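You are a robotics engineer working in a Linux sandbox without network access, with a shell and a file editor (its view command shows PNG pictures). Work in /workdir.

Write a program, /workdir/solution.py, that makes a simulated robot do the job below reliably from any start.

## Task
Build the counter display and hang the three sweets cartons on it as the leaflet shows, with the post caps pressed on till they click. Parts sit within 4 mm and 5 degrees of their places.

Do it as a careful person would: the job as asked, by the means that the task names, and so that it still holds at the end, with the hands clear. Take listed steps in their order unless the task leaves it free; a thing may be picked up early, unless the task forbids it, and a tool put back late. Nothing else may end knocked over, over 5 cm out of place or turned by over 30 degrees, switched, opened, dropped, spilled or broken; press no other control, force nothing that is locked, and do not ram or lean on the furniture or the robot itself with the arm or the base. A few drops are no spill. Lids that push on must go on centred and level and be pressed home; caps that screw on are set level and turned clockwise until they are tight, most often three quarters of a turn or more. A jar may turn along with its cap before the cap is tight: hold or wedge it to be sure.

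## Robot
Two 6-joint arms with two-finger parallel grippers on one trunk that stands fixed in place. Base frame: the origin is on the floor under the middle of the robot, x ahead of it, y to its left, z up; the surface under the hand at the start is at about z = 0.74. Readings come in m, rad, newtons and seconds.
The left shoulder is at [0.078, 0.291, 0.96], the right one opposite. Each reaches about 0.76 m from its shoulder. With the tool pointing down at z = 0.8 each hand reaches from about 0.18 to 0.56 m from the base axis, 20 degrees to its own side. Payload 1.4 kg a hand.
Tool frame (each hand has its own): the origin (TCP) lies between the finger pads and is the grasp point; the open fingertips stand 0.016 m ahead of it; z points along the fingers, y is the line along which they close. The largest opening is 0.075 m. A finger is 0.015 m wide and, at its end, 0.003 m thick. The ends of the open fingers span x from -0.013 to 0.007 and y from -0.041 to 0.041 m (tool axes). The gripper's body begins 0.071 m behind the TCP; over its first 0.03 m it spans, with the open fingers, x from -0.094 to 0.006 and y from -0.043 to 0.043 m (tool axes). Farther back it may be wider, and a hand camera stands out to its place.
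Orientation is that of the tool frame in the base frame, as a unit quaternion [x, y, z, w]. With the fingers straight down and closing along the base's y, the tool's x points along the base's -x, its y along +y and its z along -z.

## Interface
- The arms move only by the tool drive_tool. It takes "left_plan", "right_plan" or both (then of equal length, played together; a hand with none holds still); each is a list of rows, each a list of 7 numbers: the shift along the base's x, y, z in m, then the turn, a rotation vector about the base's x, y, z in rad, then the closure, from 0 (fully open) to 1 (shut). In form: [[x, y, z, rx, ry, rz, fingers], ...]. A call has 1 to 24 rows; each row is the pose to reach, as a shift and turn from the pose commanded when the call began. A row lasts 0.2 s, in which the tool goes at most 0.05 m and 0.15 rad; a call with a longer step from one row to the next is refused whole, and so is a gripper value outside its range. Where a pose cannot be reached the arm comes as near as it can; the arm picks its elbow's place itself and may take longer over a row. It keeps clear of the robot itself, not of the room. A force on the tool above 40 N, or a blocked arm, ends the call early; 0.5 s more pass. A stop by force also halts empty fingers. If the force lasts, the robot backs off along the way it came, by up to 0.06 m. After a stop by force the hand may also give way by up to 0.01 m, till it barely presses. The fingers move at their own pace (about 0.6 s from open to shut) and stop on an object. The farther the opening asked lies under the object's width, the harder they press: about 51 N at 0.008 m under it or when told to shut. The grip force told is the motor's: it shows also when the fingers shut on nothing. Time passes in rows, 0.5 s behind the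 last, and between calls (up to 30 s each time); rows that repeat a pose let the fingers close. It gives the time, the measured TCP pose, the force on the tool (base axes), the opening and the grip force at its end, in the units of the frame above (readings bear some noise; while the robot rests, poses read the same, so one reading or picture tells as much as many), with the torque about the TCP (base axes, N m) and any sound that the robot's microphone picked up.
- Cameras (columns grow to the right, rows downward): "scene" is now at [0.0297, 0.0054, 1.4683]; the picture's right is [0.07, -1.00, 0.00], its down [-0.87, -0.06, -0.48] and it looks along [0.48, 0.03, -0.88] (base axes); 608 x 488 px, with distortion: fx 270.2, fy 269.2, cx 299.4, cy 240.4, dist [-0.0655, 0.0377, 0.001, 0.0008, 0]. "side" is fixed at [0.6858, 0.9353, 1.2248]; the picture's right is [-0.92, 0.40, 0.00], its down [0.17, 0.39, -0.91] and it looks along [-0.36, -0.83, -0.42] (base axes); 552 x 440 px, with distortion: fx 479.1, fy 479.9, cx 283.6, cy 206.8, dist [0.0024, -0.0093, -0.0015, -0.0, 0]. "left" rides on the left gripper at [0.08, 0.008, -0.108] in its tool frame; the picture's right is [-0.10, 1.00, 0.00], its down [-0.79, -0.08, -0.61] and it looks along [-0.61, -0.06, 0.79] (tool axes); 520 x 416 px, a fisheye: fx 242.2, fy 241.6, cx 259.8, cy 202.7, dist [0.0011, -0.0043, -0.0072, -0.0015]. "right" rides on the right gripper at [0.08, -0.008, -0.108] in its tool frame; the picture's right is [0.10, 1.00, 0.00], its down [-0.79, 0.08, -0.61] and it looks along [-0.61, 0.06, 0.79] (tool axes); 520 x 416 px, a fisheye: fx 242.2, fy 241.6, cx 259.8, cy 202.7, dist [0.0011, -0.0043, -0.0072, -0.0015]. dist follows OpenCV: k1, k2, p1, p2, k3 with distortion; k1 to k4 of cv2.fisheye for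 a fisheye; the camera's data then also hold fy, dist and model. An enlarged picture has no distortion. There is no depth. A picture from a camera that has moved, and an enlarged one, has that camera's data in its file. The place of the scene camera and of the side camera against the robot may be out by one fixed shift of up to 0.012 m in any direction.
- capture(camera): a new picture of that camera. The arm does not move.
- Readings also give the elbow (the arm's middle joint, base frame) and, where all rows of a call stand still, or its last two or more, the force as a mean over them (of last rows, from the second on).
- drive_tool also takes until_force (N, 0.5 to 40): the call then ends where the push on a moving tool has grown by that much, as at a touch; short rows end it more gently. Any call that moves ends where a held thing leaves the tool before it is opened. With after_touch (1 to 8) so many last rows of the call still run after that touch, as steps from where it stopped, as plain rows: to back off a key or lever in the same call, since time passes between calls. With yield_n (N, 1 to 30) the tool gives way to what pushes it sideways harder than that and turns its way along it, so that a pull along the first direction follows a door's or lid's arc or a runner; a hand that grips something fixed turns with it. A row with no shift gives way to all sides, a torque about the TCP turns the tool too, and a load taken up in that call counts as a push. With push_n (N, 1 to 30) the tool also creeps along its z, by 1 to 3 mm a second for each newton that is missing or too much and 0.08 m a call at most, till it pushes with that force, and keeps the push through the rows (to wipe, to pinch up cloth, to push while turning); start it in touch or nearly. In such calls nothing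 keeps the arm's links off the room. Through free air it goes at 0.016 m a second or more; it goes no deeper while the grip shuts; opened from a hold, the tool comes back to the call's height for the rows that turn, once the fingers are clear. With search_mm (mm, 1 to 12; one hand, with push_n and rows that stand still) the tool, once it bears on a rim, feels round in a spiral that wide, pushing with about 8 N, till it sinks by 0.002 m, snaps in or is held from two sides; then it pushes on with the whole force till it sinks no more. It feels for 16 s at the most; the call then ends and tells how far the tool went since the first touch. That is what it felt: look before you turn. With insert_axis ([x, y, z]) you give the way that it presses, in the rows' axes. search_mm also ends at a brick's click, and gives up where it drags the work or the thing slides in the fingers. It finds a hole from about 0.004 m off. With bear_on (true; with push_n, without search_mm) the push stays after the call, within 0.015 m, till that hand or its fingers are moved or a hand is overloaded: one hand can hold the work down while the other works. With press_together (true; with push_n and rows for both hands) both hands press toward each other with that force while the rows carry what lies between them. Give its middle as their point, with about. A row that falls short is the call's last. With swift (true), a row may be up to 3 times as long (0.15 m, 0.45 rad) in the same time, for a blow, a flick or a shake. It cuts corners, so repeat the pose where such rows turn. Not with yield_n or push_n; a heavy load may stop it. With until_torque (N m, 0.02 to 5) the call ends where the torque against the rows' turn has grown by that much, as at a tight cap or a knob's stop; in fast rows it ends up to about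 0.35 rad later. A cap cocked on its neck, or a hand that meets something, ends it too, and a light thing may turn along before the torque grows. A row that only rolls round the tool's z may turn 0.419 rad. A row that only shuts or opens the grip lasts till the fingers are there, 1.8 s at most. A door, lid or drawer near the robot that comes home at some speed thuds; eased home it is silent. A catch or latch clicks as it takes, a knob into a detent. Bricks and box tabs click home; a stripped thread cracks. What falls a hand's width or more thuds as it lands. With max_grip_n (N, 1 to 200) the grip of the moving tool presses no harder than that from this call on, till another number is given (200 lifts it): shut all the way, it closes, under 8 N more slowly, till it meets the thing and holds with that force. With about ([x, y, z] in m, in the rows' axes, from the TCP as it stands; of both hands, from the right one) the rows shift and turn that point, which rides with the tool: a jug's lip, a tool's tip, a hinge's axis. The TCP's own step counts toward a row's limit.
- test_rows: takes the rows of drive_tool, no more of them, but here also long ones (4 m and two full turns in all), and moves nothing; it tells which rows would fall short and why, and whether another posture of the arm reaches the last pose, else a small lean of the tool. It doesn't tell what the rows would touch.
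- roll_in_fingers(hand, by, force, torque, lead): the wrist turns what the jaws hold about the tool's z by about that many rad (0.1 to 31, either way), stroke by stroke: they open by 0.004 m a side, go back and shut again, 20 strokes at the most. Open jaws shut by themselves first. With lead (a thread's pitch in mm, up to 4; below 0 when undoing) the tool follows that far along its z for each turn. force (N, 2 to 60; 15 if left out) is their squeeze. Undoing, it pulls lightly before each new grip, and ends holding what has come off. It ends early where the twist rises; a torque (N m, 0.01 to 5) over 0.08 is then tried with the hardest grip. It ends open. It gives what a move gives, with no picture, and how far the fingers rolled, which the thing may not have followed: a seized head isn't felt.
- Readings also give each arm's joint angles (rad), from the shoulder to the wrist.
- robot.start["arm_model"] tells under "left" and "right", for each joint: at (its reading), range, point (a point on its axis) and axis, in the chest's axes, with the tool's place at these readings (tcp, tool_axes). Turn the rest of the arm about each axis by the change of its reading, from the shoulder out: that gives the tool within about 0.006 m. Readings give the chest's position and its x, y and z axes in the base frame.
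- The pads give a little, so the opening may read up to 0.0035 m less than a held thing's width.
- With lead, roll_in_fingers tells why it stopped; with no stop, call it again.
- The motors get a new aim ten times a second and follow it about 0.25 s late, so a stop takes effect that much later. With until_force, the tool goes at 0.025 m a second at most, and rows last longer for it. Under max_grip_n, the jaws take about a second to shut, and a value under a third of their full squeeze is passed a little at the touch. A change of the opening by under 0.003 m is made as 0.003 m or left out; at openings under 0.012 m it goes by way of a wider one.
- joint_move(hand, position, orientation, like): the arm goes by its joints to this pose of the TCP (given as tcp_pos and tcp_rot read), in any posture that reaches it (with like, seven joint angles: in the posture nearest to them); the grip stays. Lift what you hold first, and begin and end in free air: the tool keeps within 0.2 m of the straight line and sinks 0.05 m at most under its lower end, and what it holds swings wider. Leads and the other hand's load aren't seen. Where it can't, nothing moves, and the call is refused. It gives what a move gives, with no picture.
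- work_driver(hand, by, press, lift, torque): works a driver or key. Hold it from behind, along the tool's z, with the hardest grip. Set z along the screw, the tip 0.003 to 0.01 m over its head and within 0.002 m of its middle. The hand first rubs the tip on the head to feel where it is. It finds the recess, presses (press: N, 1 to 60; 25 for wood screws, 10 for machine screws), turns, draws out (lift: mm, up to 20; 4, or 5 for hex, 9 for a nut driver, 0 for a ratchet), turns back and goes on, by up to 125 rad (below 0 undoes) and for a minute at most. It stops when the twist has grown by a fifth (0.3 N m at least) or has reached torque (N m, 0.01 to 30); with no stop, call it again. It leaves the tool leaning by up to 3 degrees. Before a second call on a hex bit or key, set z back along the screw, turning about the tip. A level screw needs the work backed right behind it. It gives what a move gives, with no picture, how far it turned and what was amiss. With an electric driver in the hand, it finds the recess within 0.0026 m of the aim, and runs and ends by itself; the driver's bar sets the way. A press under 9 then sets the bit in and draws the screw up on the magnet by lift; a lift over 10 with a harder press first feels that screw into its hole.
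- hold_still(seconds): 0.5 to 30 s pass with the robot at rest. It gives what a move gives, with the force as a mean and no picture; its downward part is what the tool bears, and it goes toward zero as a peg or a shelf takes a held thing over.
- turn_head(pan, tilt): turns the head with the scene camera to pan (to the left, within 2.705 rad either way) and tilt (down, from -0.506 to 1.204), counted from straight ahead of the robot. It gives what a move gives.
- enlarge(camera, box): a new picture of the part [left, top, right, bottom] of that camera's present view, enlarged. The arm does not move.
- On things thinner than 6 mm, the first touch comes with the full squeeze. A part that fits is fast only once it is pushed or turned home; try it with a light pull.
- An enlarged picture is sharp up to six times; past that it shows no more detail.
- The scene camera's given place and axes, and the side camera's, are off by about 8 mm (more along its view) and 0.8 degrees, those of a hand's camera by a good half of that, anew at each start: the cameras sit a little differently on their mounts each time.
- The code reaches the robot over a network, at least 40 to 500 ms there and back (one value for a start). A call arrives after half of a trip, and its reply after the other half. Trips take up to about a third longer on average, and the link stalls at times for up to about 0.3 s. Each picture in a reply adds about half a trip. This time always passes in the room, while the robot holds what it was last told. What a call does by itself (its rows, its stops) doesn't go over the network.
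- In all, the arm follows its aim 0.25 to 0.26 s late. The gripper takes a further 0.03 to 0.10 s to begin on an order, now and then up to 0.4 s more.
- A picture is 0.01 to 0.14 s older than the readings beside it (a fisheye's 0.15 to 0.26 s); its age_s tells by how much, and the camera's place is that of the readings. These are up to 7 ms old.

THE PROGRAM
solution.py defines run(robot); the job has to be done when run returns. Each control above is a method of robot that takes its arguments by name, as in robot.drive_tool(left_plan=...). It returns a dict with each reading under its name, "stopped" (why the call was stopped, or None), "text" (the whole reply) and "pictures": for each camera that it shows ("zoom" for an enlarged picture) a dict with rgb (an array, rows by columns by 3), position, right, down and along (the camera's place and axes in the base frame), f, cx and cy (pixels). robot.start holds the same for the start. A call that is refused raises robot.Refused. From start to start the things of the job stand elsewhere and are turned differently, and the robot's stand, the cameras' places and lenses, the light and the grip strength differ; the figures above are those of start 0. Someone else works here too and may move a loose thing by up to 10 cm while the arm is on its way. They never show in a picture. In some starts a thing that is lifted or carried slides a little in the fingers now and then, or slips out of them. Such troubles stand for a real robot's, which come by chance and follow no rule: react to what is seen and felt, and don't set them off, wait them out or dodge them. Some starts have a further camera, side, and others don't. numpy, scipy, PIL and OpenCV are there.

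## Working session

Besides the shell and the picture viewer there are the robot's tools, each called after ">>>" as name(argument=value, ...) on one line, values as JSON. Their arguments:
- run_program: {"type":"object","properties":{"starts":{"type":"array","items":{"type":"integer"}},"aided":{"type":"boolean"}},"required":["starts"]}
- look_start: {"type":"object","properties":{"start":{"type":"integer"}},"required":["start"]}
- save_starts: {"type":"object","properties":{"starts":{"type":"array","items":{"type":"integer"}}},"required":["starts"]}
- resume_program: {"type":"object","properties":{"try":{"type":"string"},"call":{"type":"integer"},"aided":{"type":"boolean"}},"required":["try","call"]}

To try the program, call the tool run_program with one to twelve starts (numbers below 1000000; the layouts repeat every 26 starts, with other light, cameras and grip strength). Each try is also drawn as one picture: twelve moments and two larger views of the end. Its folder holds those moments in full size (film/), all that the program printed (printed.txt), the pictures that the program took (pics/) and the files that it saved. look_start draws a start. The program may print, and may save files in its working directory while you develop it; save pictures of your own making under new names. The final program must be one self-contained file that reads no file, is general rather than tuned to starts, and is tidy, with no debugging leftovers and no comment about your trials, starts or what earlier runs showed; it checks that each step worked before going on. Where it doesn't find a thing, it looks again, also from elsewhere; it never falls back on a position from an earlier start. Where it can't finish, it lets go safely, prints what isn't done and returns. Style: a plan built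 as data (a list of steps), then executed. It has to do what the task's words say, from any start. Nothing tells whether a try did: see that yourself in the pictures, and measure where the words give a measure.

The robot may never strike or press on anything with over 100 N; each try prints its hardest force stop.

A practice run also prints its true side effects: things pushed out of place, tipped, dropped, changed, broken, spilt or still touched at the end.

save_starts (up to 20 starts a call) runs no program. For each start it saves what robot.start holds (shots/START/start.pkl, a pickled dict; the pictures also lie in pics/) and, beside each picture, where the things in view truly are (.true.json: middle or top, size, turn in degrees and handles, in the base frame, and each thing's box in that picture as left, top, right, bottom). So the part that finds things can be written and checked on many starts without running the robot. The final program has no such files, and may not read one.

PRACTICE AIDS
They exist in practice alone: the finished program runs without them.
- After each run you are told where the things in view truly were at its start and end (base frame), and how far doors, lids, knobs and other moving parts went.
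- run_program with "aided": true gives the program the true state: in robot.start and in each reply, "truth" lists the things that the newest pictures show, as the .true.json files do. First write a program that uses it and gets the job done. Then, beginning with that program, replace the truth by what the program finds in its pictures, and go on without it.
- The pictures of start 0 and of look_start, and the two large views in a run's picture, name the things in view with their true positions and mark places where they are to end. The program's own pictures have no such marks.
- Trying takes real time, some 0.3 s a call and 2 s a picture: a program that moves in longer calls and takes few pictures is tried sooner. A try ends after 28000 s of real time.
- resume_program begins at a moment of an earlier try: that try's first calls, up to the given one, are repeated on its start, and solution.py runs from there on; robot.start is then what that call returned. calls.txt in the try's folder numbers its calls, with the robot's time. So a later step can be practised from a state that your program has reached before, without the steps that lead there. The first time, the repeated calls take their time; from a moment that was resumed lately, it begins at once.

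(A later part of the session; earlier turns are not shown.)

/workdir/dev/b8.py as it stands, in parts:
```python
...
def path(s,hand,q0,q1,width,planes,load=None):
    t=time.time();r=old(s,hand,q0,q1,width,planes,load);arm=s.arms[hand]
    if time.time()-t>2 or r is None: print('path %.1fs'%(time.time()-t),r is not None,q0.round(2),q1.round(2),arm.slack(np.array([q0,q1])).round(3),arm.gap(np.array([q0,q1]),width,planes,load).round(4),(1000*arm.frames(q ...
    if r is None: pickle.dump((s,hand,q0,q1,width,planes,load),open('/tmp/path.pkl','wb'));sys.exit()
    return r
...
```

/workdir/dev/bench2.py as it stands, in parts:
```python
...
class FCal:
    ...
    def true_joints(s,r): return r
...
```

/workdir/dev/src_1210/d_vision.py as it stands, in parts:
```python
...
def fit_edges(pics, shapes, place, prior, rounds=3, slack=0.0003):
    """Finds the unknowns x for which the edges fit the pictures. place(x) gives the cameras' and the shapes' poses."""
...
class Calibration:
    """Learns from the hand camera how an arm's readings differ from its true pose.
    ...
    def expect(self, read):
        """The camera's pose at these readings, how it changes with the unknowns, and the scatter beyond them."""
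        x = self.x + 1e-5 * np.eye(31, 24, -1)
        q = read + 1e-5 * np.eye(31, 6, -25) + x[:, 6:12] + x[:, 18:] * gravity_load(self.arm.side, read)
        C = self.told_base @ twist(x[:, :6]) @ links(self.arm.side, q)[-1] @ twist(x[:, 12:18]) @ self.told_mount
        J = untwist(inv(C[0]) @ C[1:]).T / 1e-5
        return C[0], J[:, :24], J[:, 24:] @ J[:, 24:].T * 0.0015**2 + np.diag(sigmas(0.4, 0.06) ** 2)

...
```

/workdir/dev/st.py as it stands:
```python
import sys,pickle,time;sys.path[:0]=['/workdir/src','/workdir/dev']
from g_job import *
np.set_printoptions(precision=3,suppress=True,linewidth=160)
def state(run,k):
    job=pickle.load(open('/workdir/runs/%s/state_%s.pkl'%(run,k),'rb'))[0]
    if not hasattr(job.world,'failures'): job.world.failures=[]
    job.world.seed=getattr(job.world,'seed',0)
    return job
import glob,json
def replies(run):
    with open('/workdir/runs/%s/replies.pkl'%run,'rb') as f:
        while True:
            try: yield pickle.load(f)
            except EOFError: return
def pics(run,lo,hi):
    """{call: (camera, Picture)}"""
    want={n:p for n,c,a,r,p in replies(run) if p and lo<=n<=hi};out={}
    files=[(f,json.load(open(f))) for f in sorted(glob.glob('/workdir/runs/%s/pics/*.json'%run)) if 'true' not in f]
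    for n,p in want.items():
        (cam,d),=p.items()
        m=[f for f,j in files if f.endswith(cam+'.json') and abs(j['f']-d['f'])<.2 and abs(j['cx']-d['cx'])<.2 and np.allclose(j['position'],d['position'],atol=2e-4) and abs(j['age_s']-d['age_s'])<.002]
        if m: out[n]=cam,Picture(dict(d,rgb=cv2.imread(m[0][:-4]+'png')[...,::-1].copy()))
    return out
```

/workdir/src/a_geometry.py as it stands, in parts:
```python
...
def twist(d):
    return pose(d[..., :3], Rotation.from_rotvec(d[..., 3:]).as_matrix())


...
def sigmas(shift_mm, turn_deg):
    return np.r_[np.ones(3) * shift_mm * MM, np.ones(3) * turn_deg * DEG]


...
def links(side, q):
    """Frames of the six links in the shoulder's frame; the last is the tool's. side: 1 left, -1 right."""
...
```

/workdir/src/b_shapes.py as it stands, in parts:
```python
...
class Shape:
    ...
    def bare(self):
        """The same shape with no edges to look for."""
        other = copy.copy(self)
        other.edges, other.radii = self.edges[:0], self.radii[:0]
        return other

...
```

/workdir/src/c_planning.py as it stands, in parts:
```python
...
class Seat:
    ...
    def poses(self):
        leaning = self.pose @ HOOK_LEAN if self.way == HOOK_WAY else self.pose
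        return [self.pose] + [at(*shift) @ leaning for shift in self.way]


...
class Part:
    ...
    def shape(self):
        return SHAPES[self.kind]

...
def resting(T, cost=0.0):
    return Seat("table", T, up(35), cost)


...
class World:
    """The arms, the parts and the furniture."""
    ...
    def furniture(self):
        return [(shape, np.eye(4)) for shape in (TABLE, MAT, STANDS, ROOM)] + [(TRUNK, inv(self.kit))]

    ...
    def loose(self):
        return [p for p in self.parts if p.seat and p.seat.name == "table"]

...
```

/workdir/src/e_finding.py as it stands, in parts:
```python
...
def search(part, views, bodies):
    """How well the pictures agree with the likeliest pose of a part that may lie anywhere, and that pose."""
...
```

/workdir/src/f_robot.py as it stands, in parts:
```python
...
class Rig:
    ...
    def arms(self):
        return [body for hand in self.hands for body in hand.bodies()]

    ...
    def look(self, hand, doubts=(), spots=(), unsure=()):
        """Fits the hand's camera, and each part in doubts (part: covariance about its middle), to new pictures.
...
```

```bash
cd /workdir; grep -v '^$' src/e_finding.py
```

```text
from d_vision import *  # DEV
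# ---------------------------------------------------------------- finding loose things
# How much a pixel has a colour, from its log ratios red/green and blue/green and its log brightness, all against the mat's.
COLOURS = {
    "red": lambda r, b, light: ramp(r, 0.65, 0.85) * ramp(b, -0.75, -0.55),
    "pink": lambda r, b, light: ramp(r, 0.22, 0.34) * ramp(r, 1.1, 0.85) * ramp(b, -0.08, 0.02),
    "yellow": lambda r, b, light: ramp(-b, 0.45, 0.6) * ramp(-b / r.clip(0.1), 2.05, 2.45),
    "blue": lambda r, b, light: ramp(b - r, 0.12, 0.22) * ramp(light, -1.1, -0.9),
    "black": lambda r, b, light: np.max([ramp(light, -0.3, -0.7) * ramp(np.abs(r), 0.25, 0.15) * ramp(b, -0.3, -0.15),
                                         ramp(light, -1, -1.3) * ramp(r, 0.65, 0.5),
                                         0.5 * ramp(b, 0.015, 0.035) * ramp(np.abs(r - 0.04), 0.06, 0.04)], axis=0),
    "white": lambda r, b, light: ramp(light, 0.05, 0.2) * ramp(np.hypot(r, b), 0.2, 0.1),
}
VIVID = ("red", "yellow", "pink")
DULL = [SHAPES[kind] for kind in ("foot", "post", "plain", "notched")]
def on_foot(P, margin=0.0):
    return (np.abs(P[..., :2]) < FOOT.corners[:, :2].max(0) + margin).all(-1)
def colour_tells(part, P):
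    """Whether a part at P stands out by its colour. Bare metal mirrors what is round it, and the foot is black."""
    return part.colour in COLOURS and not (part.colour == "black" and on_foot(P, -0.01))
def find_foot(pic):
    """The kit's rough pose, from the one dark rectangle of the foot's size that has lighter mat all round."""
    x, y = np.meshgrid(np.arange(150, 850, 5), np.arange(-550, 550, 5), indexing="ij")
    uv = pic.project(apply(inv(pic.told), np.stack([x, y, np.full_like(x, MAT_Z + 5)], -1) * MM)).astype(np.float32)
    light = np.log(cv2.remap(pic.smooth, uv, None, cv2.INTER_LINEAR, borderMode=cv2.BORDER_REPLICATE)[..., 1])
    found = []
    for yaw in range(-20, 21, 4):
        u, v = rot(Z, -yaw * DEG)[:2, :2] @ np.mgrid[-150:151:5, -210:211:5].reshape(2, -1)
        beyond = np.maximum(np.abs(u) - 65, np.abs(v) - 150).reshape(61, 85)
        inner, outer = (-20 < beyond) & (beyond < 0), (0 < beyond) & (beyond < 20)
        contrast = cv2.filter2D(light, -1, outer / outer.sum() - inner / inner.sum())
        found.append((contrast.max(), x.flat[contrast.argmax()], y.flat[contrast.argmax()], yaw))
    _, x, y, yaw = max(found)
    return at(x, y, MAT_Z) @ turn(Z, yaw)
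def sharp_slopes(picture):
    """How the colours change across and down a picture, without the soft slopes of shadows."""
    fine = picture - cv2.GaussianBlur(picture, (0, 0), 3)
    return [cv2.Sobel(fine, -1, *order) / 4 for order in ((1, 0), (0, 1))]
class View:
    """A picture with its camera's true pose, the arms' bodies at that time, and its colours against the mat's."""
    def __init__(self, pic, camera, arms, mat):
        self.pic, self.camera, self.eye, self.arms = pic, camera, camera[:3, 3], arms
        level = np.log(cv2.GaussianBlur(pic.rgb.astype(np.float32), (0, 0), 0.9) * 100 / mat + 3) - np.log(103)
        self.colours = level[..., 0] - level[..., 1], level[..., 2] - level[..., 1], level[..., 1]
    def mask(self, colour):
        return COLOURS[colour](*self.colours).astype(np.float32)
    def sample(self, image, P):
        u, v = self.pic.project(apply(inv(self.camera), P)).round().clip(0, self.pic.size - 1).astype(int).T
        return image[v, u]
    def clear(self, P, bodies):
        """Which points are in the picture with nothing before them."""
        return self.pic.shows(apply(inv(self.camera), P)) & ~hidden(P, self.eye, planes_of(bodies + self.arms))
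    def ground(self, uv, z):
        rays = self.pic.rays(uv) @ self.camera[:3, :3].T
        return self.eye + rays * (z - self.eye[2]) / np.minimum(rays[:, 2:], -0.05)
    def floor(self, uv, foot=True):
        """Where the rays of pixels come just above the mat, or above the foot if that counts as floor."""
        high = self.ground(uv, 0.014)
        return np.where(foot & on_foot(high, -3 * MM)[:, None], high, self.ground(uv, 0.003))
    def covered(self, P, bodies, margin=1.5 * MM):
        return hidden(P, self.eye, planes_of(bodies), -margin) | hidden(P, self.eye, planes_of(self.arms), -8 * MM)
    def plain(self, uv, bodies):
        """Which pixels look at floor on or by the mat where no known body, nor the mat's border, makes edges."""
        P, low, high = self.floor(uv), *np.array([MAT_X, MAT_Y]).T * MM
        beyond = np.maximum(low - P[:, :2], P[:, :2] - high).max(1)
        plain = (beyond < 0.06) & (np.abs(beyond + 4 * MM) > 12 * MM) & self.pic.shows(apply(inv(self.camera), P))
        plain[plain] = ~self.covered(P[plain], bodies, 3 * MM)
        return plain
    def grain(self, P):
        """The width of two pixels at these points."""
        return 2 * norm(P - self.eye, axis=1) / self.pic.focal[0]
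    def colour_spots(self, part, bodies):
        """The patches of the part's colour that no known body explains: how well their size fits, and their middles."""
        mask = self.mask(part.colour)[::2, ::2] > 0.6
        if not mask.any():
            return []
        P = self.floor(np.argwhere(mask)[:, ::-1] * 2, part.colour != "black")
        rim = 5 * MM if part.colour == "black" else 0       # leaves out the strips of shadow
        low, high = np.array([TABLE_X, TABLE_Y]).T * MM
        keep = ((P[:, :2] > low) & (P[:, :2] < high)).all(1) & self.pic.shows(apply(inv(self.camera), P))
        keep &= cv2.distanceTransform(mask.astype(np.uint8), cv2.DIST_L2, 3)[mask] * self.grain(P) > rim
        keep[keep] = ~self.covered(P[keep], bodies)
        mask[mask] = keep
        _, _, stats, middles = cv2.connectedComponentsWithStats(cv2.morphologyEx(mask.astype(np.uint8), cv2.MORPH_OPEN, np.ones((2, 2))))
        if len(middles) < 2:
            return []
        size = np.sort(np.ptp(part.shape.corners, axis=0))
        P = self.ground(2 * middles[1:], size[0] / 2)
        share = stats[1:, 4] * self.grain(P) ** 2 / np.prod(size[1:] - 1.5 * rim)
        return [(min(s, 1 / s), p) for s, p in zip(share, P) if 0.12 < s < 5]
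    def edge_spots(self, part, bodies):
        """The clusters of crossing edges that no known body explains: how well their amount fits, and their middles."""
        across, down = (slope.mean(2) for slope in sharp_slopes(self.pic.smooth))
        edges = cv2.Canny(np.int16(100 * across), np.int16(100 * down), 20, 40, L2gradient=True) > 0
        if edges.any():
            edges[edges] = self.plain(np.argwhere(edges)[:, ::-1], bodies)
        if not edges.any():
            return []
        P, heading, found = self.floor(np.argwhere(edges)[:, ::-1]), np.exp(2j * np.arctan2(down, across)[edges]), []
        near = (norm(P[::8, None] - P, axis=2) < 0.9 * part.shape.radius) * self.grain(P).clip(0, 3 * MM) / 2
        share = (near.sum(1) - np.abs(near @ heading)) / part.shape.radius / 3
        for k in np.argsort(-share)[:(share > 0.15).sum()]:
            middle = np.average(P, 0, near[k])
            if not colour_tells(part, middle) and all(norm(middle - other) > part.shape.radius for _, other in found):
                found.append((np.tanh(share[k]), middle))
        return found
    def aimed(self, middle, radius, n):
        """A small straight view of a place: the projection into it, its points at that distance, and their pixels."""
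        along = unit(middle - self.eye)
        right = unit(np.cross(self.camera[:3, 1], along))
        frame, distance = pose(self.eye, np.array([right, np.cross(along, right), along]).T), norm(middle - self.eye)
        focal = n / 2 * distance / radius
        v, u = (np.mgrid[:n, :n].reshape(2, -1) - (n - 1) / 2) / focal
        P = apply(frame, np.c_[u, v, np.ones(n * n)] * distance)
        uv = self.pic.project(apply(inv(self.camera), P)).astype(np.float32).reshape(n, n, 2)
        return np.array([[focal, 0, (n - 1) / 2], [0, focal, (n - 1) / 2], [0, 0, 1]]) @ inv(frame)[:3], P, uv
    def patch(self, part, middle, bodies, n=56):
        """The projection into a small view of a place, and how each pixel's colour speaks for the part being there."""
        projection, P, uv = self.aimed(middle, 1.7 * part.shape.radius, n)
        vote = 2 * cv2.remap(self.mask(part.colour), uv, None, cv2.INTER_LINEAR).ravel() - 1
        floor = self.floor(uv, part.colour != "black")
        front = np.where(P[:, 2:] > floor[:, 2:], P, floor)
        alike = [body for body in bodies if part.colour not in VIVID or body[0] not in DULL]
        valid = self.pic.shows(apply(inv(self.camera), P)) & ~self.covered(front, bodies) & ~((vote > -0.4) & self.covered(floor, alike))
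        return projection, (vote * valid).reshape(n, n)
def mat_colour(pic, camera, bodies):
    P = np.stack(np.meshgrid(np.linspace(*MAT_X, 14)[1:-1], np.linspace(*MAT_Y, 30)[1:-1], 1), -1).reshape(-1, 3) * MM
    P = P[pic.shows(apply(inv(camera), P)) & ~hidden(P, camera[:3, 3], planes_of(bodies))]
    u, v = pic.project(apply(inv(camera), P)).round().astype(int).T
    return np.median(pic.rgb[v, u], axis=0) if len(P) >= 15 else None
@functools.cache
def stable_turns(shape):
    """The turns that lay a shape on each face that it can rest on."""
    hull, turns, done = ConvexHull(shape.corners), [], []
    middle = shape.points.mean(0)
    for plane in hull.equations:
        foot = middle - (plane @ np.append(middle, 1)) * plane[:3]
        if (hull.equations @ np.append(foot, 1)).max() < 1e-6 and all(plane[:3] @ d < 0.999 for d in done):
            done.append(plane[:3])
            turns.append(Rotation.align_vectors([-Z], [plane[:3]])[0].as_matrix())
    return np.array(turns)
def outlines(shape, M, size):
    """Masks of the shape as each of the projections M draws it."""
    masks = np.zeros((len(M), *size), np.uint8)
    for hull in shape.hulls:
        corners = np.swapaxes(M[..., :3] @ hull.T + M[..., 3:], 1, 2)
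        for mask, uv in zip(masks, np.ascontiguousarray(16 * corners[..., :2] / corners[..., 2:], np.int32)):
            cv2.fillConvexPoly(mask, cv2.convexHull(uv), 1, cv2.LINE_8, 4)
    return masks
def unrest(shape, xy, R, level):
    """How much higher, as a share of its size, a shape lies when turned by R than when level: it would fall back."""
    return apply(dropped(shape, xy, R) - dropped(shape, xy, level), shape.centre)[:, 2].clip(0) / shape.radius
class ColourMap:
    """The patches of a part's colour round a spot, in several views."""
    def __init__(self, shape, middle, patches):
        self.shape, self.middle, self.patches = shape, middle, patches
    def votes(self, T):
        """For each pose, how much of the colour its outline takes in, less what it covers wrongly."""
        total = sum((outlines(self.shape, projection @ T, vote.shape) * vote).sum((1, 2)) for projection, vote in self.patches)
        return total / (1 + sum(vote.clip(0).sum() for _, vote in self.patches))
    def vote(self, T):
        return self.votes(T[None])[0]
    def poses(self):
        """The resting poses whose outlines fit best, a few for each face, with their votes."""
        shape, rng, found = self.shape, np.random.default_rng(4), []
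        for face in stable_turns(shape):
            x = np.r_[self.middle[:2], 0, 0, 0] + rng.normal(size=(120, 5)) * [0.3 * shape.radius, 0.3 * shape.radius, 10, 0, 0]
            for k, spread in enumerate((1, 0.7, 0.45, 0.3, 0.2, 0)):
                level = rot(Z, x[:, 2]) @ face
                R = Rotation.from_rotvec(x[:, 3:] @ np.eye(2, 3)).as_matrix() @ level
                T = dropped(shape, x[:, :2], R)
                votes = self.votes(T) - 0.12 * norm(x[:, 3:], axis=1) - unrest(shape, x[:, :2], R, level)
                order = np.argsort(-votes)
                if k == 2 and found and votes.max() < max(v for v, _ in found) - 0.25:
                    break
                best = order[np.unique((x[order, 2] % (2 * np.pi) // (np.pi / 4)).astype(int), return_index=True)[1]]
                best = best[np.argsort(-votes[best])][:(8, 6, 4, 4, 4, 4)[k]]
                result = list(zip(votes[best], T[best]))
                noise = rng.normal(size=(60, 5)) * [0.15 * shape.radius, 0.15 * shape.radius, 0.3, 0.3, 0.3] * spread
                noise[::2, 3:] = 0
                x = np.vstack([x[best], np.resize(x[best], (60, 5)) + noise])
            found += result
        return sorted(found, key=lambda f: -f[0])
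class EdgeMap:
    """The unexplained edges round a spot in one view, for twelve headings."""
    SIZE, SHIFT = 160, 28
    def __init__(self, shape, middle, view, bodies):
        self.shape, self.middle, self.view, self.planes = shape, middle, view, planes_of(bodies)
        self.projection, _, uv = view.aimed(middle, 2.4 * shape.radius, self.SIZE)
        across, down = sharp_slopes(cv2.remap(view.pic.smooth, uv, None, cv2.INTER_LINEAR, borderMode=cv2.BORDER_REPLICATE))
        steps = [norm(down * np.cos(a) - across * np.sin(a), axis=2) for a in np.arange(12) * np.pi / 12]
        steps = [(step - 1.5 * steps[k - 6] - 0.08).clip(0) for k, step in enumerate(steps)]
        support = np.array([cv2.blur(cv2.dilate(step / (step + 0.25), np.ones((3, 3))), (3, 3)) for step in steps])
        support = np.where(view.plain(uv.reshape(-1, 2), bodies).reshape(uv.shape[:2]), support, support.clip(0, 0.25))
        self.shifted = sliding_window_view(np.pad(support, [(0, 0)] + [(self.SHIFT,) * 2] * 2), (2 * self.SHIFT + 1,) * 2, (1, 2))
    def pixels(self, T, points):
        seen = apply(self.projection @ T, points)
        return seen[..., :2] / seen[..., 2:]
    def votes(self, T):
        """How much of the shape's edges is borne out at pose T, and at each shift from there. Edges all one way count less."""
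        _, centres, halves = edge_pieces(self.view.pic, self.view.camera, [self.shape], T[None])
        uv = self.pixels(T, centres)
        along = (self.pixels(T, centres + halves) - uv) @ [1, 1j]
        support = self.shifted[((np.angle(along) * 12 / np.pi).round().astype(int) % 12, *uv.round().clip(0, self.SIZE - 1).astype(int).T[::-1])]
        total, *bias = np.tensordot(np.abs(along) * [np.ones(len(uv)), np.cos(2 * np.angle(along)), np.sin(2 * np.angle(along))], support, 1)
        return (total - 0.4 * np.hypot(*bias)) / (0.85 * np.abs(along).sum() + 20)
    def vote(self, T):
        return self.votes(T)[self.SHIFT, self.SHIFT]
    def poses(self):
        """The resting poses whose edges fit best, with their votes."""
        shape, eye, found = self.shape, self.view.eye, []
        R = (rot(Z, np.arange(0, 360, 8) * DEG)[:, None] @ stable_turns(shape)).reshape(-1, 3, 3)
        for T in dropped(shape, np.tile(self.middle[:2], (len(R), 1)), R):
            votes = self.votes(T)
            if votes.max() > 0.2:
                uv = self.pixels(T, shape.centre) + np.unravel_index(votes.argmax(), votes.shape)[::-1] - self.SHIFT
                ray = np.linalg.solve(self.projection[:, :3], [*uv, 1])
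                for _ in range(2):
                    T = dropped(shape, (eye + ray * (apply(T, shape.centre) - eye)[2] / ray[2])[None, :2], T[:3, :3])[0]
                found += [(votes.max(), T)] * int(gap(shape, T[None], self.planes)[0] > -4 * MM)
        return sorted(found, key=lambda f: -f[0])
def fit_part(part, T, views, bodies, spread):
    """Fits the part's edges, starting from pose T, with this spread in the kit's axes. Gives the pose and its match."""
    bodies = bodies + views[-1].arms
    shapes, poses = [part.shape] + [shape.bare() for shape, _ in bodies], [place for _, place in bodies]
    centre = pose(apply(T, part.shape.centre))
    def place(x):
        return [v.camera for v in views], np.array([centre @ twist(x) @ inv(centre) @ T] + poses)
    fit = fit_edges([v.pic for v in views], shapes, place, np.diag(spread**2), slack=0.0005)
    return place(fit.x)[1][0], fit.quality(0)
def levelled(shape, R):
    """The turn nearest to R in which the shape rests on a face."""
    downs = -stable_turns(shape)[:, 2] @ R.T
    return Rotation.align_vectors([-Z], [downs[downs[:, 2].argmin()]])[0].as_matrix() @ R
def best_views(views, middle, merit):
    """Up to three views of a spot from different places, those with most merit and detail."""
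    views = [v for v in views if v.pic.shows(apply(inv(v.camera), middle[None]))[0]]
    views.sort(key=lambda v: -merit(v) * np.sqrt(v.pic.focal[0] / norm(v.eye - middle)))
    return [v for k, v in enumerate(views) if all(norm(v.eye - other.eye) > 0.03 for other in views[:k])][:3]
def confirm(part, T, views, bodies):
    """How well the pictures agree with the part being at about pose T (nan if they don't show it), and its pose there."""
    P = apply(T, part.shape.points)
    shown = {v: v.clear(P, bodies) for v in views}
    views = best_views([v for v in views if shown[v].mean() > 0.25], P.mean(0), lambda v: shown[v].sum())
    if not views:
        return np.nan, T
    T, match = fit_part(part, T, views, bodies, sigmas(2.5, 2))
    tint = 1
    if part.colour in VIVID:
        tint = np.concatenate([v.sample(v.mask(part.colour), apply(T, part.shape.points[shown[v]])) for v in views]).mean()
    DEBUG.append((1, match, tint, 0, T, views))  # DEV
    return (match - 0.15) * ramp(tint, 0, 0.4), T
def hollowness(T, views, bodies):
    """How strongly the views show a cap's mouth where pose T has it: inside, it is dark, and much darker than its rim."""
    x, y = np.mgrid[-11.7:12:0.78, -13.7:14:0.783].reshape(2, -1)
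    outer, inner = np.maximum(np.abs(x), np.abs(y) - 2), np.minimum(np.abs(x), np.abs(y) - 2)
    P, found = apply(T, np.c_[x, y, 0 * x] * MM), []
    for view in best_views(views, T[:3, 3], lambda view: view.clear(P, bodies).mean() ** 4):
        facing, clear = -T[:3, 2] @ unit(view.eye - T[:3, 3]), view.clear(P, bodies)
        if facing > 0.25 and clear.mean() > 0.8 and view.grain(P)[0] < 1.4 * MM:
            light = view.sample(view.colours[2], P)
            rim, dark = np.percentile(light[clear & (outer > 10.6) & (inner < 9.5)], 30), np.percentile(light[clear & (outer < 9.5)], 15)
            found.append(np.clip(rim - 2 * dark - 2.7, -0.5 if facing > 0.9 else -1, 1))
    return sum(found)
def identify(part, middle, views, bodies):
    """How well the pictures agree with the part lying at a spot, and its pose there."""
    shape, by_colour, starts = part.shape, colour_tells(part, middle), []
    patch = functools.cache(lambda view: view.patch(part, middle, bodies))
    cloud = middle + np.mgrid[-2:3, -2:3, 0:2].reshape(3, -1).T * shape.radius / 3
    views = best_views(views, middle, lambda view: patch(view)[1].clip(0).sum() if by_colour else view.clear(cloud, bodies).sum() ** 2)
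    if not views:
        return 0, None
    clues = ColourMap(shape, middle, [patch(view) for view in views]) if by_colour else EdgeMap(shape, middle, views[0], bodies)
    poses = clues.poses()
    for vote, T in poses:
        if vote > max(0.2, poses[0][0] - 0.3) and len(starts) < 10 and not any(same_pose(part, T, other, 0.006, 0.4) for other in starts):
            starts.append(T)
    def judge(T, loose):
        T, match = fit_part(part, T, views, bodies, sigmas(2, 6) if loose else sigmas((3, 3, 0.5), (0.7, 0.7, 6)))
        vote = clues.vote(T)
        level = levelled(shape, T[:3, :3])
        wobble = unrest(shape, apply(T, shape.centre)[None, :2], T[:3, :3], level)[0]
        tilted = norm(level[2] - T[2, :3]) * shape.radius > 2.5 * MM
        same_face = part.pose is not None and max((T @ same)[2, :3] @ part.pose[2, :3] for same in SAME[part.kind]) > 0.8
        odds = ((0.9 if tilted else 0.75) if loose else 1) * (1.25 if same_face else 1) * max(1 - 2 * wobble, 0.5)
        DEBUG.append((odds * match * np.sqrt(max(vote, 0)), match, vote, (wobble, 0.9 if loose else 1), T, views))  # DEV
        return odds * match**2 * np.sqrt(max(vote, 0)), match * vote, T
    starts += [] if part.pose is None else [part.pose]
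    flat = [judge(dropped(shape, apply(T, shape.centre)[None, :2], levelled(shape, T[:3, :3]))[0], False) for T in starts]
    tilted = sorted((judge(T, True) for T in starts), key=lambda f: -f[0])
    return max([(0, 0, None), *flat, *tilted, *(judge(T, True) for *_, T in tilted[:2])], key=lambda f: f[0])[1:]
DEBUG = []  # DEV
def search(part, views, bodies):
    """How well the pictures agree with the likeliest pose of a part that may lie anywhere, and that pose."""
    spots = [s for v in views for s in v.colour_spots(part, bodies)] if part.colour in COLOURS else []
    spots += [s for v in views for s in v.edge_spots(part, bodies)] if part.colour in ("metal", "black") else []
    spots.sort(key=lambda s: -s[0])
    spots = [p for k, (_, p) in enumerate(spots) if all(norm(p - q) > 0.6 * part.shape.radius for _, q in spots[:k])]
    best = (0, None)
    for middle in spots[:8]:
        score, T = identify(part, middle, views, bodies)
        best = max(best, (score * 0.7 ** sum(norm(middle - spot) < part.shape.radius for spot in part.missed), T), key=lambda f: f[0])
        if best[0] > 0.3:
            break
    return best
```

```bash
cd /workdir; cat dev/tr.sh; grep -v miss runs/024_start208/trace.txt | sed -n '1,75p' | cut -c1-165
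```

```text
#!/bin/bash
# tr.sh RUN FROM TO : trace lines between call numbers
awk -v a=$2 -v b=$3 '{n=substr($1,2)+0} n>=a&&n<=b' /workdir/runs/$1/trace.txt | sed 's/stopped in row/STOP/; s/ (\(left\|right\) hand): the force on the tool changed.*//; s/ dq .*//; s/  */ /g; s/\/[0-9]*\]/]/; s/, /,/g' | cut -c1-${4:-190}
[11 6/21] found red carton [-168.0, -173.0, 48.0] ERR[-0.0, -0.1, -0.0] yaw0 tilt 0/0 v0.77 m0.62(t0) v0.76 m0.62(t0) v0.77 m0.62(t0)
[11 6/24] found yellow carton [-190.0, -327.0, 48.0] ERR[-0.1, -0.2, 0.0] yaw1 tilt 0/0 v0.67 m0.58(t0) v0.67 m0.59(t0) v0.67 m0.59(t0)
[11 6/82] found pink carton [-150.0, -443.0, 48.0] ERR[0.0, -0.4, 0.1] yaw-0 tilt 0/0 v0.78 m0.61(t0) v0.78 m0.60(t0) v0.75 m0.60(t0)
[11 6/92] way round 0.00 -1.00 1.00 
[11 6/92] found cap [106.0, 6.0, 8.0] ERR[0.4, 0.2, -0.4] yaw0 tilt 0/0 v0.94 m0.64(t0) v0.95 m0.70(t4) v0.95 m0.69(t3)
[11 6/107] found cap None  v0.21 m0.34(t0) v0.22 m0.40(t3) v0.22 m0.39(t2)
[13 27/119] look006 l m0.17/245 cam[0.1 0.2 -14.4 -1.5 -2.2 0.3]
[15 30/126] look007 l m0.23/139 cam[-2.9 0.7 3.0 1.4 -0.3 0.4]
[17 32/130] look008 l m0.13/257 cam[0.1 0.2 -1.1 -0.2 0.6 0.1]
[19 36/138] look009 l m0.37/164 cam[-0.4 -7.7 -2.8 1.0 -0.5 -0.6]
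[22 44/192] look010 r m0.64/152 cam[5.6 -7.3 -6.0 -1.6 -2.0 1.7]
[24 46/195] look011 r m0.60/239 cam[4.7 1.0 0.3 -0.2 -0.4 0.1]
[26 48/197] look012 r m0.65/209 cam[0.5 -0.7 2.1 0.3 0.0 -0.3]
[28 52/200] look013 r m0.63/194 cam[0.4 4.3 4.2 -0.1 0.6 -0.0]
[29 58/205] found red carton [-168.0, -173.0, 48.0] ERR[-0.2, 0.0, 0.4] yaw0 tilt 0/0 v0.84 m0.64(t0) v0.84 m0.64(t0) v0.84 m0.64(t0)
[29 58/206] found yellow carton None  v0.06 m0.51(t0) v0.06 m0.51(t0) v0.06 m0.51(t0)
[29 58/208] found pink carton [-150.0, -443.0, 48.0] ERR[-0.0, -0.2, 0.2] yaw-0 tilt 0/0 v0.83 m0.59(t0) v0.83 m0.59(t0) v0.83 m0.59(t0)
[29 58/209] found cap None  v0.27 m0.46(t0) v0.27 m0.46(t0) v0.28 m0.47(t1)
[29 58/210] found yellow carton [-190.0, -327.0, 48.0] ERR[-0.2, 0.0, 0.4] yaw0 tilt 0/0 v0.82 m0.60(t0) v0.83 m0.60(t0) v0.82 m0.60(t0)
[29 58/219] way round 0.00 0.00 0.00 
[29 58/219] found cap [163.0, -362.0, 14.0] ERR[57.2, -367.6, 6.3] yaw-30 tilt 90/0 v0.33 m0.46(t0) v0.33 m0.43(t180) v0.34 m0.47(t1)
[29 58/229] way round 0.00 -1.00 1.00 
[29 58/229] found cap [106.0, 6.0, 8.0] ERR[0.3, 0.2, -0.3] yaw-0 tilt 0/0 v0.33 m0.46(t0) v0.28 m0.46(t0) v0.33 m0.43(t180)
[29 58/229] STATE 0 call 29
[30 58/239] leg post 1.0 right at [-5.0, 0.0, 127.0] z [0.97, 0.0, -0.26] w24 -> socket 0 [25.0, 120.0, 10.0]
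[34 86/245] look021 r m0.71/332 cam[-0.3 -0.7 3.1 0.1 0.4 -0.1] | post q0.77 d[0.2 -0.0 0.1 0.1 0.0 -0.2] ERR[0.2, -0.0, 0.1] yaw-0 tilt 0/0
[35 90/247]    drive right 6 {'until_force': 12} F [0.0, -0.2, 0.9] w 0.037 0.0 
[36 91/248]    drive right 1 {'max_grip_n': 50.0} F [-0.7, -0.1, 1.2] w 0.0238 51.2 
[40 93/253] look022 r m0.66/322 cam[0.1 -0.7 -0.2 0.0 0.1 -0.0] | post q0.65 d[1.1 -0.8 1.8 -0.1 0.0 -0.0] ERR[1.0, -0.1, 0.3] yaw-0 tilt 2/2
[40 93/253] leg post 0.4 right at [-6.0, 1.0, 126.0] z [0.97, 0.0, -0.26] w24 -> socket 0 [25.0, 120.0, 10.0]
[42 97/259] look023 r m0.67/63 cam[-0.0 -0.5 -0.9 0.0 0.1 -0.0] | post q0.64 d[0.3 -0.2 -0.2 0.1 -0.3 -0.2] ERR[0.8, -0.6, -0.4] yaw-0 tilt 1/1 | foot qnan d[0.0 0.0
[45 102/262] probe 8.0
[46 103/264]    drive right 3 {'until_force': 10} F [-0.8, 0.0, -0.9] w 0.0238 51.4 
[47 105/266] entered 0.5 short 0
[52 108/271] look024 r m0.72/255 cam[-1.5 -1.0 1.8 -0.1 0.1 -0.1] | post q0.73 d[-0.0 -0.1 0.4 0.1 -0.0 -0.2] ERR[-0.0, -0.1, 0.4] yaw-0 tilt 0/0
[52 108/271] sits post [-0.  -0.1  0.4  0.1 -0.  -0.2]
[52 108/271] STATE 1 call 52
[53 108/273] leg post 1.1 right at [-4.0, 0.0, 148.0] z [0.87, 0.0, -0.5] w24 -> socket 1 [25.0, -120.0, 10.0]
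[57 115/278] look025 r m0.74/230 cam[0.9 0.3 0.4 -0.3 0.1 0.1] | post q0.77 d[-0.3 0.1 0.6 0.0 -0.2 -0.0] ERR[-0.3, 0.1, 0.6] yaw-0 tilt 0/0
[58 119/279]    drive right 7 {'until_force': 12} F [-0.4, -0.2, 1.1] w 0.0366 0.0 
[59 120/280]    drive right 1 {'max_grip_n': 50.0} F [-0.6, 1.4, -0.1] w 0.0238 50.7 
[63 122/286] look026 r m0.72/273 cam[-0.2 -0.3 -0.0 0.0 0.0 -0.0] | post q0.76 d[0.9 -0.7 2.5 0.1 -0.6 -0.2] ERR[-0.5, -0.3, -0.1] yaw-0 tilt 1/2
[63 122/286] leg post 0.4 right at [-5.0, 1.0, 146.0] z [0.86, 0.0, -0.51] w24 -> socket 1 [25.0, -120.0, 10.0]
[65 125/291] look027 r m0.70/65 cam[-0.5 0.3 0.2 0.1 -0.0 0.0] | post q0.66 d[0.2 -0.0 -0.1 -0.0 0.2 -0.0] ERR[-0.4, 0.1, 0.1] yaw-0 tilt 1/1 | foot qnan d[0.0 0.0 0
[68 129/295] probe 11.2
[69 131/297]    drive right 3 {'until_force': 10} F [-0.4, 0.0, 1.9] w 0.0238 50.6 
[69 131/297] entered 1.5 short 0
[73 134/301] look028 r m0.79/184 cam[-0.9 0.3 0.7 0.0 -0.1 -0.0] | post q0.83 d[-0.1 0.2 0.4 0.0 -0.1 -0.2] ERR[-0.1, 0.2, 0.4] yaw-0 tilt 0/0
[73 134/301] sits post [-0.1  0.2  0.4  0.  -0.1 -0.2]
[73 134/301] STATE 2 call 73
[74 134/302] gone cap
[83 140/317] way round 0.00 0.00 0.00 
[83 140/317] found cap [-203.0, 273.0, 8.0] ERR[0.1, 0.4, -0.4] yaw0 tilt 0/0 v1.00 m0.26(t0) v1.00 m0.20(t0) v0.49 m0.49(t0)
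[83 140/318] leg plain pegboard 6.7 left at [0.0, 59.0, 64.0] z [0.0, 0.26, -0.97] w6 -> air [-60.0, -151.0, 212.0]
[87 152/326] look030 l m0.31/416 cam[8.4 -4.2 -3.2 -1.1 0.7 0.7] | plain q0.31 d[-0.1 0.9 0.0 -0.7 0.0 -0.3] ERR[-0.1, 0.9, 0.0] yaw-0 tilt 1/0
[88 154/327]    drive left 7 {'until_force': 12} F [1.6, 1.0, 4.5] w 0.0188 0.0 stopped in row 3 (left hand): the force on the tool changed by as much as was asked; 
[89 155/328] TROUBLE the left hand did not get hold of the plain pegboard 
[91 158/332] leg plain pegboard 6.7 left at [0.0, -59.0, 64.0] z [0.0, -0.26, -0.97] w6 -> air [-90.0, -147.0, 336.0]
[95 164/339] look031 l m0.44/568 cam[-3.8 -3.0 2.4 -0.4 0.2 -0.8] | plain q0.47 d[0.2 -0.4 1.2 0.9 -1.3 0.3] ERR[0.1, 0.5, 1.2] yaw-0 tilt 1/0
[96 168/341]    drive left 7 {'until_force': 12} F [0.8, 0.8, 0.8] w 0.0188 0.1 
[98 170/343]    drive left 1 {'max_grip_n': 50.0} F [1.7, 0.3, 2.6] w 0.0053 50.8 
[102 172/348] look032 l m0.30/581 cam[0.5 1.3 -1.7 0.3 -0.1 -0.1] | plain q0.28 d[1.6 5.4 0.3 1.4 -0.0 -0.4] ERR[7.1, -0.3, 3.1] yaw-0 tilt 2/1
[105 172/352] look033 l m0.30/586 cam[-0.3 -0.3 1.3 0.5 -0.3 -0.6] | plain q0.40 d[-7.7 -2.2 0.2 -3.3 5.1 -0.0] ERR[-2.1, -2.0, 1.9] yaw-0 tilt 5/1
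[105 172/353] leg plain pegboard 5.6 left at [5.0, -58.0, 61.0] z [0.09, -0.2, -0.98] w6 -> air [-90.0, -147.0, 336.0]
[109 180/362] look034 l m0.40/392 cam[0.6 1.2 -2.7 -0.4 0.1 0.6] | plain q0.52 d[-0.0 5.1 -0.5 -0.6 -0.1 -0.4] ERR[-8.9, -2.5, 13.4] yaw-1 tilt 67/60
[114 189/372] look035 r m0.55/173 cam[-0.8 0.7 -0.4 0.2 0.1 -0.0] | plain q0.35 d[5.2 2.3 -0.9 1.0 -5.4 -1.8] ERR[-7.0, -1.8, 8.0] yaw-4 tilt 62/60
[115 193/374]    drive right 7 {'until_force': 12} F [0.3, 0.3, 0.4] w 0.0746 0.2 
[116 194/376]    drive right 1 {'max_grip_n': 25.0} F [-0.6, -1.0, 0.1] w 0.0693 21.2 
[122 202/384] look036 r m0.57/189 cam[-0.8 1.9 -0.2 0.0 -0.1 -0.3] | plain q0.64 d[11.5 2.2 -0.7 0.5 -0.9 5.9] ERR[0.3, -0.6, -0.8] yaw-0 tilt 60/60
[122 202/384] leg plain pegboard 1.1 right at [-13.0, 1.0, 36.0] z [0.93, -0.36, -0.13] w70 -> grooves plain [25.0, 0.0, 45.0]
[126 206/389] look037 r m0.65/361 cam[0.0 1.5 -1.0 -0.1 0.0 -0.0] | plain q0.74 d[0.1 0.0 -0.1 -0.1 -0.5 -0.4] ERR[1.0, -0.2, -0.3] yaw0 tilt 0/1 | post q0.66 d[-0.1
[130 212/393] probe 10.7
[131 221/402]    drive right 18 {'until_force': 10} F [0.5, 1.0, -0.1] w 0.0693 21.3 
[132 223/403] entered -0.3 short 0
[137 226/408] look038 r m0.68/318 cam[-0.3 -1.1 0.3 0.2 0.0 0.1] | plain q0.76 d[-0.0 0.0 -0.4 0.0 -0.5 -0.1] ERR[1.0, 1.2, -0.1] yaw0 tilt 1/0
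```

```bash
cd /workdir/dev; cat m.py; python3 m.py 024_start208 1.0 6 7 8 9
```

```text
import sys,cv2,numpy as np
# m.py run scale looks...
run=sys.argv[1];k=float(sys.argv[2])
ims=[cv2.resize(cv2.imread(f'/workdir/runs/{run}/looks/{int(n):03d}.jpg'),None,fx=k,fy=k,interpolation=cv2.INTER_AREA) for n in sys.argv[3:]]
w=max(i.shape[1] for i in ims)
cv2.imwrite('/tmp/a.png',np.vstack([np.pad(i,((0,0),(0,w-i.shape[1]),(0,0))) for i in ims]))
```

View /tmp/a.png

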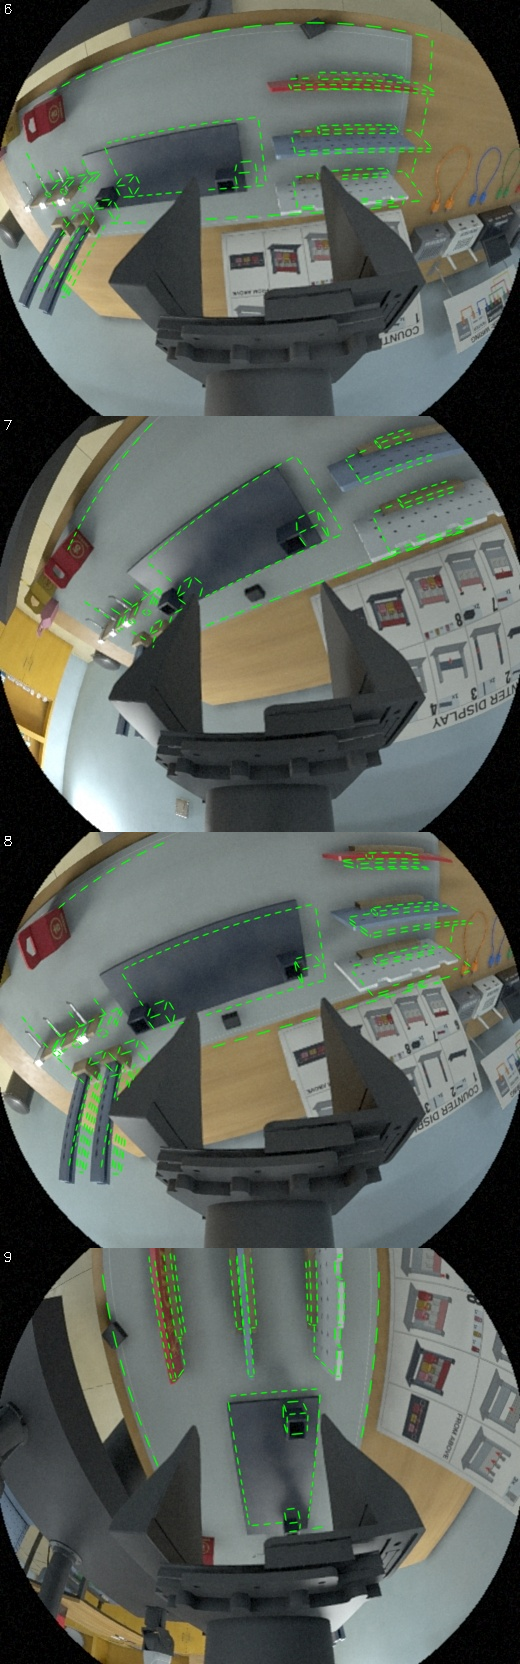

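```bash
cd /workdir/dev; cat > firstfit.py <<'E'
from st import *
import os,re
def cases():
    for d in sorted(glob.glob('/workdir/runs/0[12]*')):
        if not os.path.exists(d+'/trace.txt') or d<'/workdir/runs/017': continue
        seen=set()
        for l in open(d+'/trace.txt'):
            m=re.search(r'look(\d+) ([lr]) m([\d.]+)/\d+ cam(\[.*?\])',l)
            if m and m[2] not in seen and int(l[1:].split()[0])<30:
                seen.add(m[2]); yield d,int(m[1]),m[2],float(m[3]),m[4]
def load(d,k):
    L=pickle.load(open(d+'/looks/%03d.pkl'%k,'rb'));p=L['pics'][0];p.smooth=cv2.GaussianBlur(np.sqrt(p.rgb.astype(np.float32)+4),(0,0),.7)
    w=World.__new__(World);w.parts=[Part(k,k,T,SEATS.get(s) or resting(T),c) for k,T,s,c in L['world'] if T is not None];w.place(L['kit'])
    arm=w.arms[L['hand']];told=arm.shoulder@links(arm.side,L['read'])[-1]
    cal=Calibration(arm,inv(told)@p.told);cam,J,sc=cal.expect(L['read'])
    bodies=[(q.shape.bare() if q in w.loose() else q.shape,q.pose) for q in w.parts]+w.furniture()
    own=arm.bodies(cal.true_joints(L['read']),L['width'])
    shapes=[b[0] for b in bodies+own];poses=np.array([b[1] for b in bodies+own]);n=len(own)
    def place(x):
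        T=poses.copy();T[-n:]=cam@twist(x)@inv(cam)@T[-n:];return [cam@twist(x)],T
    return p,shapes,place,2*(J@cal.cov@J.T+sc)
if __name__=='__main__':
    for d,k,h,m,c in cases():
        print(d[-12:],h,m,c)
    p,shapes,place,prior=load('/workdir/runs/024_start208',6)
    print(np.sqrt(np.diag(prior))/sigmas(1,1))
    for s in (1,1.01,2,4):
        t=time.time();f=fit_edges([p],shapes,place,prior*s);print(s,f.match.mean(),f.x/sigmas(1,1),time.time()-t)
    for a in (-6,-3,3,6):
        x0=np.array([0,0,0,0,a*DEG,0]);f=fit_edges([p],shapes,lambda x:place(x+x0),prior);print(a,f.match.mean(),(f.x+x0)/sigmas(1,1))
E
OMP_NUM_THREADS=1 python3 firstfit.py 2>&1 | awk '{printf "%s%s",$0,(NR%2?"   |   ":"\n")}' | cut -c1-200 | head -50
```

```text
017_start106 l 0.45 [-11.8 -3.1 -2.9 -2.2 3.2 -2.1]   |   017_start106 r 0.55 [2.5 0.4 -5.6 -0.5 -1.7 5.6]
017_start107 l 0.39 [-4.5 14.0 5.4 2.6 -0.1 0.9]   |   017_start107 r 0.44 [-12.9 5.3 -7.1 -0.7 -0.1 1.9]
017_start118 l 0.45 [-9.3 -0.8 6.8 -1.4 -0.3 -0.6]   |   017_start118 r 0.59 [-7.9 -10.9 -5.6 -3.1 -0.7 1.7]
017_start121 l 0.48 [-2.6 4.5 -2.7 0.0 0.0 -1.1]   |   017_start121 r 0.47 [-8.7 9.0 -4.2 -0.6 0.9 0.6]
017_start123 l 0.45 [-5.4 1.0 1.0 -3.1 1.9 -1.5]   |   017_start123 r 0.53 [4.1 5.2 0.9 -1.3 -0.0 1.7]
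017_start125 l 0.48 [7.1 1.2 -8.3 0.7 0.4 1.2]   |   017_start125 r 0.52 [2.4 -1.9 -10.4 -0.3 -0.3 1.1]
019_start132 l 0.48 [-5.4 4.4 7.8 -1.8 3.9 -2.4]   |   019_start132 r 0.54 [8.3 19.8 -0.4 -1.7 -1.2 4.9]
019_start133 l 0.53 [20.8 8.8 3.2 2.9 -0.2 -0.1]   |   019_start133 r 0.5 [21.2 2.0 3.1 -0.2 -0.5 1.5]
019_start137 l 0.49 [-5.2 -0.6 -5.3 -4.8 -1.5 -0.6]   |   019_start137 r 0.62 [4.5 2.3 -8.7 -2.1 -2.7 5.3]
019_start144 l 0.48 [-4.9 1.5 -9.4 -2.4 0.2 -0.5]   |   019_start144 r 0.62 [-12.2 -4.5 -0.8 -3.0 -0.8 1.3]
019_start147 l 0.52 [-7.7 -2.1 -12.9 -0.1 0.2 -0.6]   |   019_start147 r 0.62 [-8.5 -4.8 -8.1 -0.2 0.6 0.1]
019_start149 l 0.55 [-7.6 2.1 -0.1 -2.5 2.6 -1.6]   |   019_start149 r 0.6 [7.8 10.2 7.7 -2.0 -0.5 2.0]
020_start162 l 0.55 [-2.3 -1.3 -3.6 -1.9 1.9 -1.1]   |   020_start162 r 0.63 [4.5 2.4 0.2 -1.3 -1.7 1.4]
020_start163 l 0.59 [1.6 3.9 6.0 -4.8 -0.9 0.2]   |   020_start163 r 0.62 [4.1 9.5 2.3 -1.6 -2.8 5.2]
020_start173 l 0.58 [3.4 5.8 -0.5 -0.6 0.1 -0.9]   |   020_start173 r 0.62 [1.5 -2.1 -1.9 -0.3 0.3 0.2]
22_start1000 l 0.47 [4.7 7.5 -16.1 1.7 -2.0 4.6]   |   22_start1000 r 0.65 [-13.1 1.5 -2.8 1.7 1.8 -2.5]
022_start158 l 0.49 [-4.5 10.2 -3.9 -1.9 3.0 -1.3]   |   022_start158 r 0.57 [9.5 8.2 17.9 -1.4 -2.2 5.6]
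022_start164 l 0.5 [12.1 -1.6 3.6 -0.4 -2.3 1.2]   |   022_start164 r 0.53 [8.0 -2.6 2.6 -0.3 -0.6 1.4]
022_start177 l 0.52 [-6.3 7.5 -5.8 0.9 0.3 0.8]   |   022_start177 r 0.6 [0.7 3.5 -4.7 -0.0 0.1 1.2]
024_start208 l 0.17 [0.1 0.2 -14.4 -1.5 -2.2 0.3]   |   024_start208 r 0.64 [5.6 -7.3 -6.0 -1.6 -2.0 1.7]
024_start209 l 0.53 [21.2 4.7 -7.3 -0.8 -0.1 -0.1]   |   024_start209 r 0.62 [26.0 2.7 2.3 -4.6 -3.4 -2.1]
024_start211 l 0.52 [15.1 2.1 1.5 2.8 -0.7 -0.0]   |   024_start211 r 0.55 [10.2 -1.0 -1.1 -0.2 -0.1 1.5]
024_start214 l 0.48 [-2.1 11.9 7.2 -2.3 2.0 -0.8]   |   024_start214 r 0.51 [14.5 12.6 -0.2 -1.6 -1.2 0.6]
024_start215 l 0.51 [-8.9 -14.4 -11.0 -4.4 -0.8 0.0]   |   024_start215 r 0.66 [-2.0 -15.3 -6.2 -1.8 -3.5 5.4]
024_start217 l 0.46 [5.5 -3.7 3.2 -0.4 -0.4 1.6]   |   024_start217 r 0.54 [11.5 -3.4 -15.0 -0.0 -3.6 2.1]
024_start221 l 0.55 [3.5 18.0 8.3 1.9 -0.7 3.3]   |   024_start221 r 0.62 [-3.6 8.4 5.7 -3.7 -0.9 -2.1]
024_start222 l 0.54 [8.9 -12.8 -10.0 -2.3 0.7 -0.7]   |   024_start222 r 0.66 [22.8 -8.9 -6.1 -3.3 -0.3 1.3]
024_start224 l 0.58 [-5.9 -12.6 -4.7 -2.7 0.7 -1.1]   |   024_start224 r 0.67 [-10.8 -1.1 -9.9 2.2 0.6 -1.4]
024_start225 l 0.54 [-7.9 9.6 -3.8 -0.2 0.3 -1.0]   |   024_start225 r 0.65 [-14.6 4.3 0.8 0.0 0.9 0.1]
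024_start227 l 0.54 [-3.0 -6.7 -3.1 -2.1 2.0 -1.0]   |   024_start227 r 0.58 [2.3 -6.1 1.4 -1.5 -0.7 1.9]
[16.859 14.674 18.388  3.927  3.141  3.366]   |   1 0.17017001646972643 [  0.388  -0.337 -14.907  -1.614  -2.215   0.228] 0.13299989700317383
1.01 0.17174855492302993 [ -0.015  -0.129 -14.459  -1.548  -2.168   0.262] 0.0999612808227539   |   2 0.2673169246059811 [-0.723 -9.966 -3.815 -1.042  2.299  2.341] 0.09916353225708008
4 0.19063107479521166 [ 51.196  11.991 -13.543   0.739  -4.633  -1.153] 0.10387992858886719   |   -6 0.18086446490083163 [ 8.69  -4.555  1.564 -0.365 -2.219  1.512]
-3 0.5232093207441557 [-0.914  1.767 -4.052  0.211  2.216  2.879]   |   3 0.5495250842407678 [-0.62   1.697 -3.967  0.199  2.198  2.857]
6 0.549163376931858 [-0.655  1.673 -3.979  0.196  2.201  2.858]   |   
```

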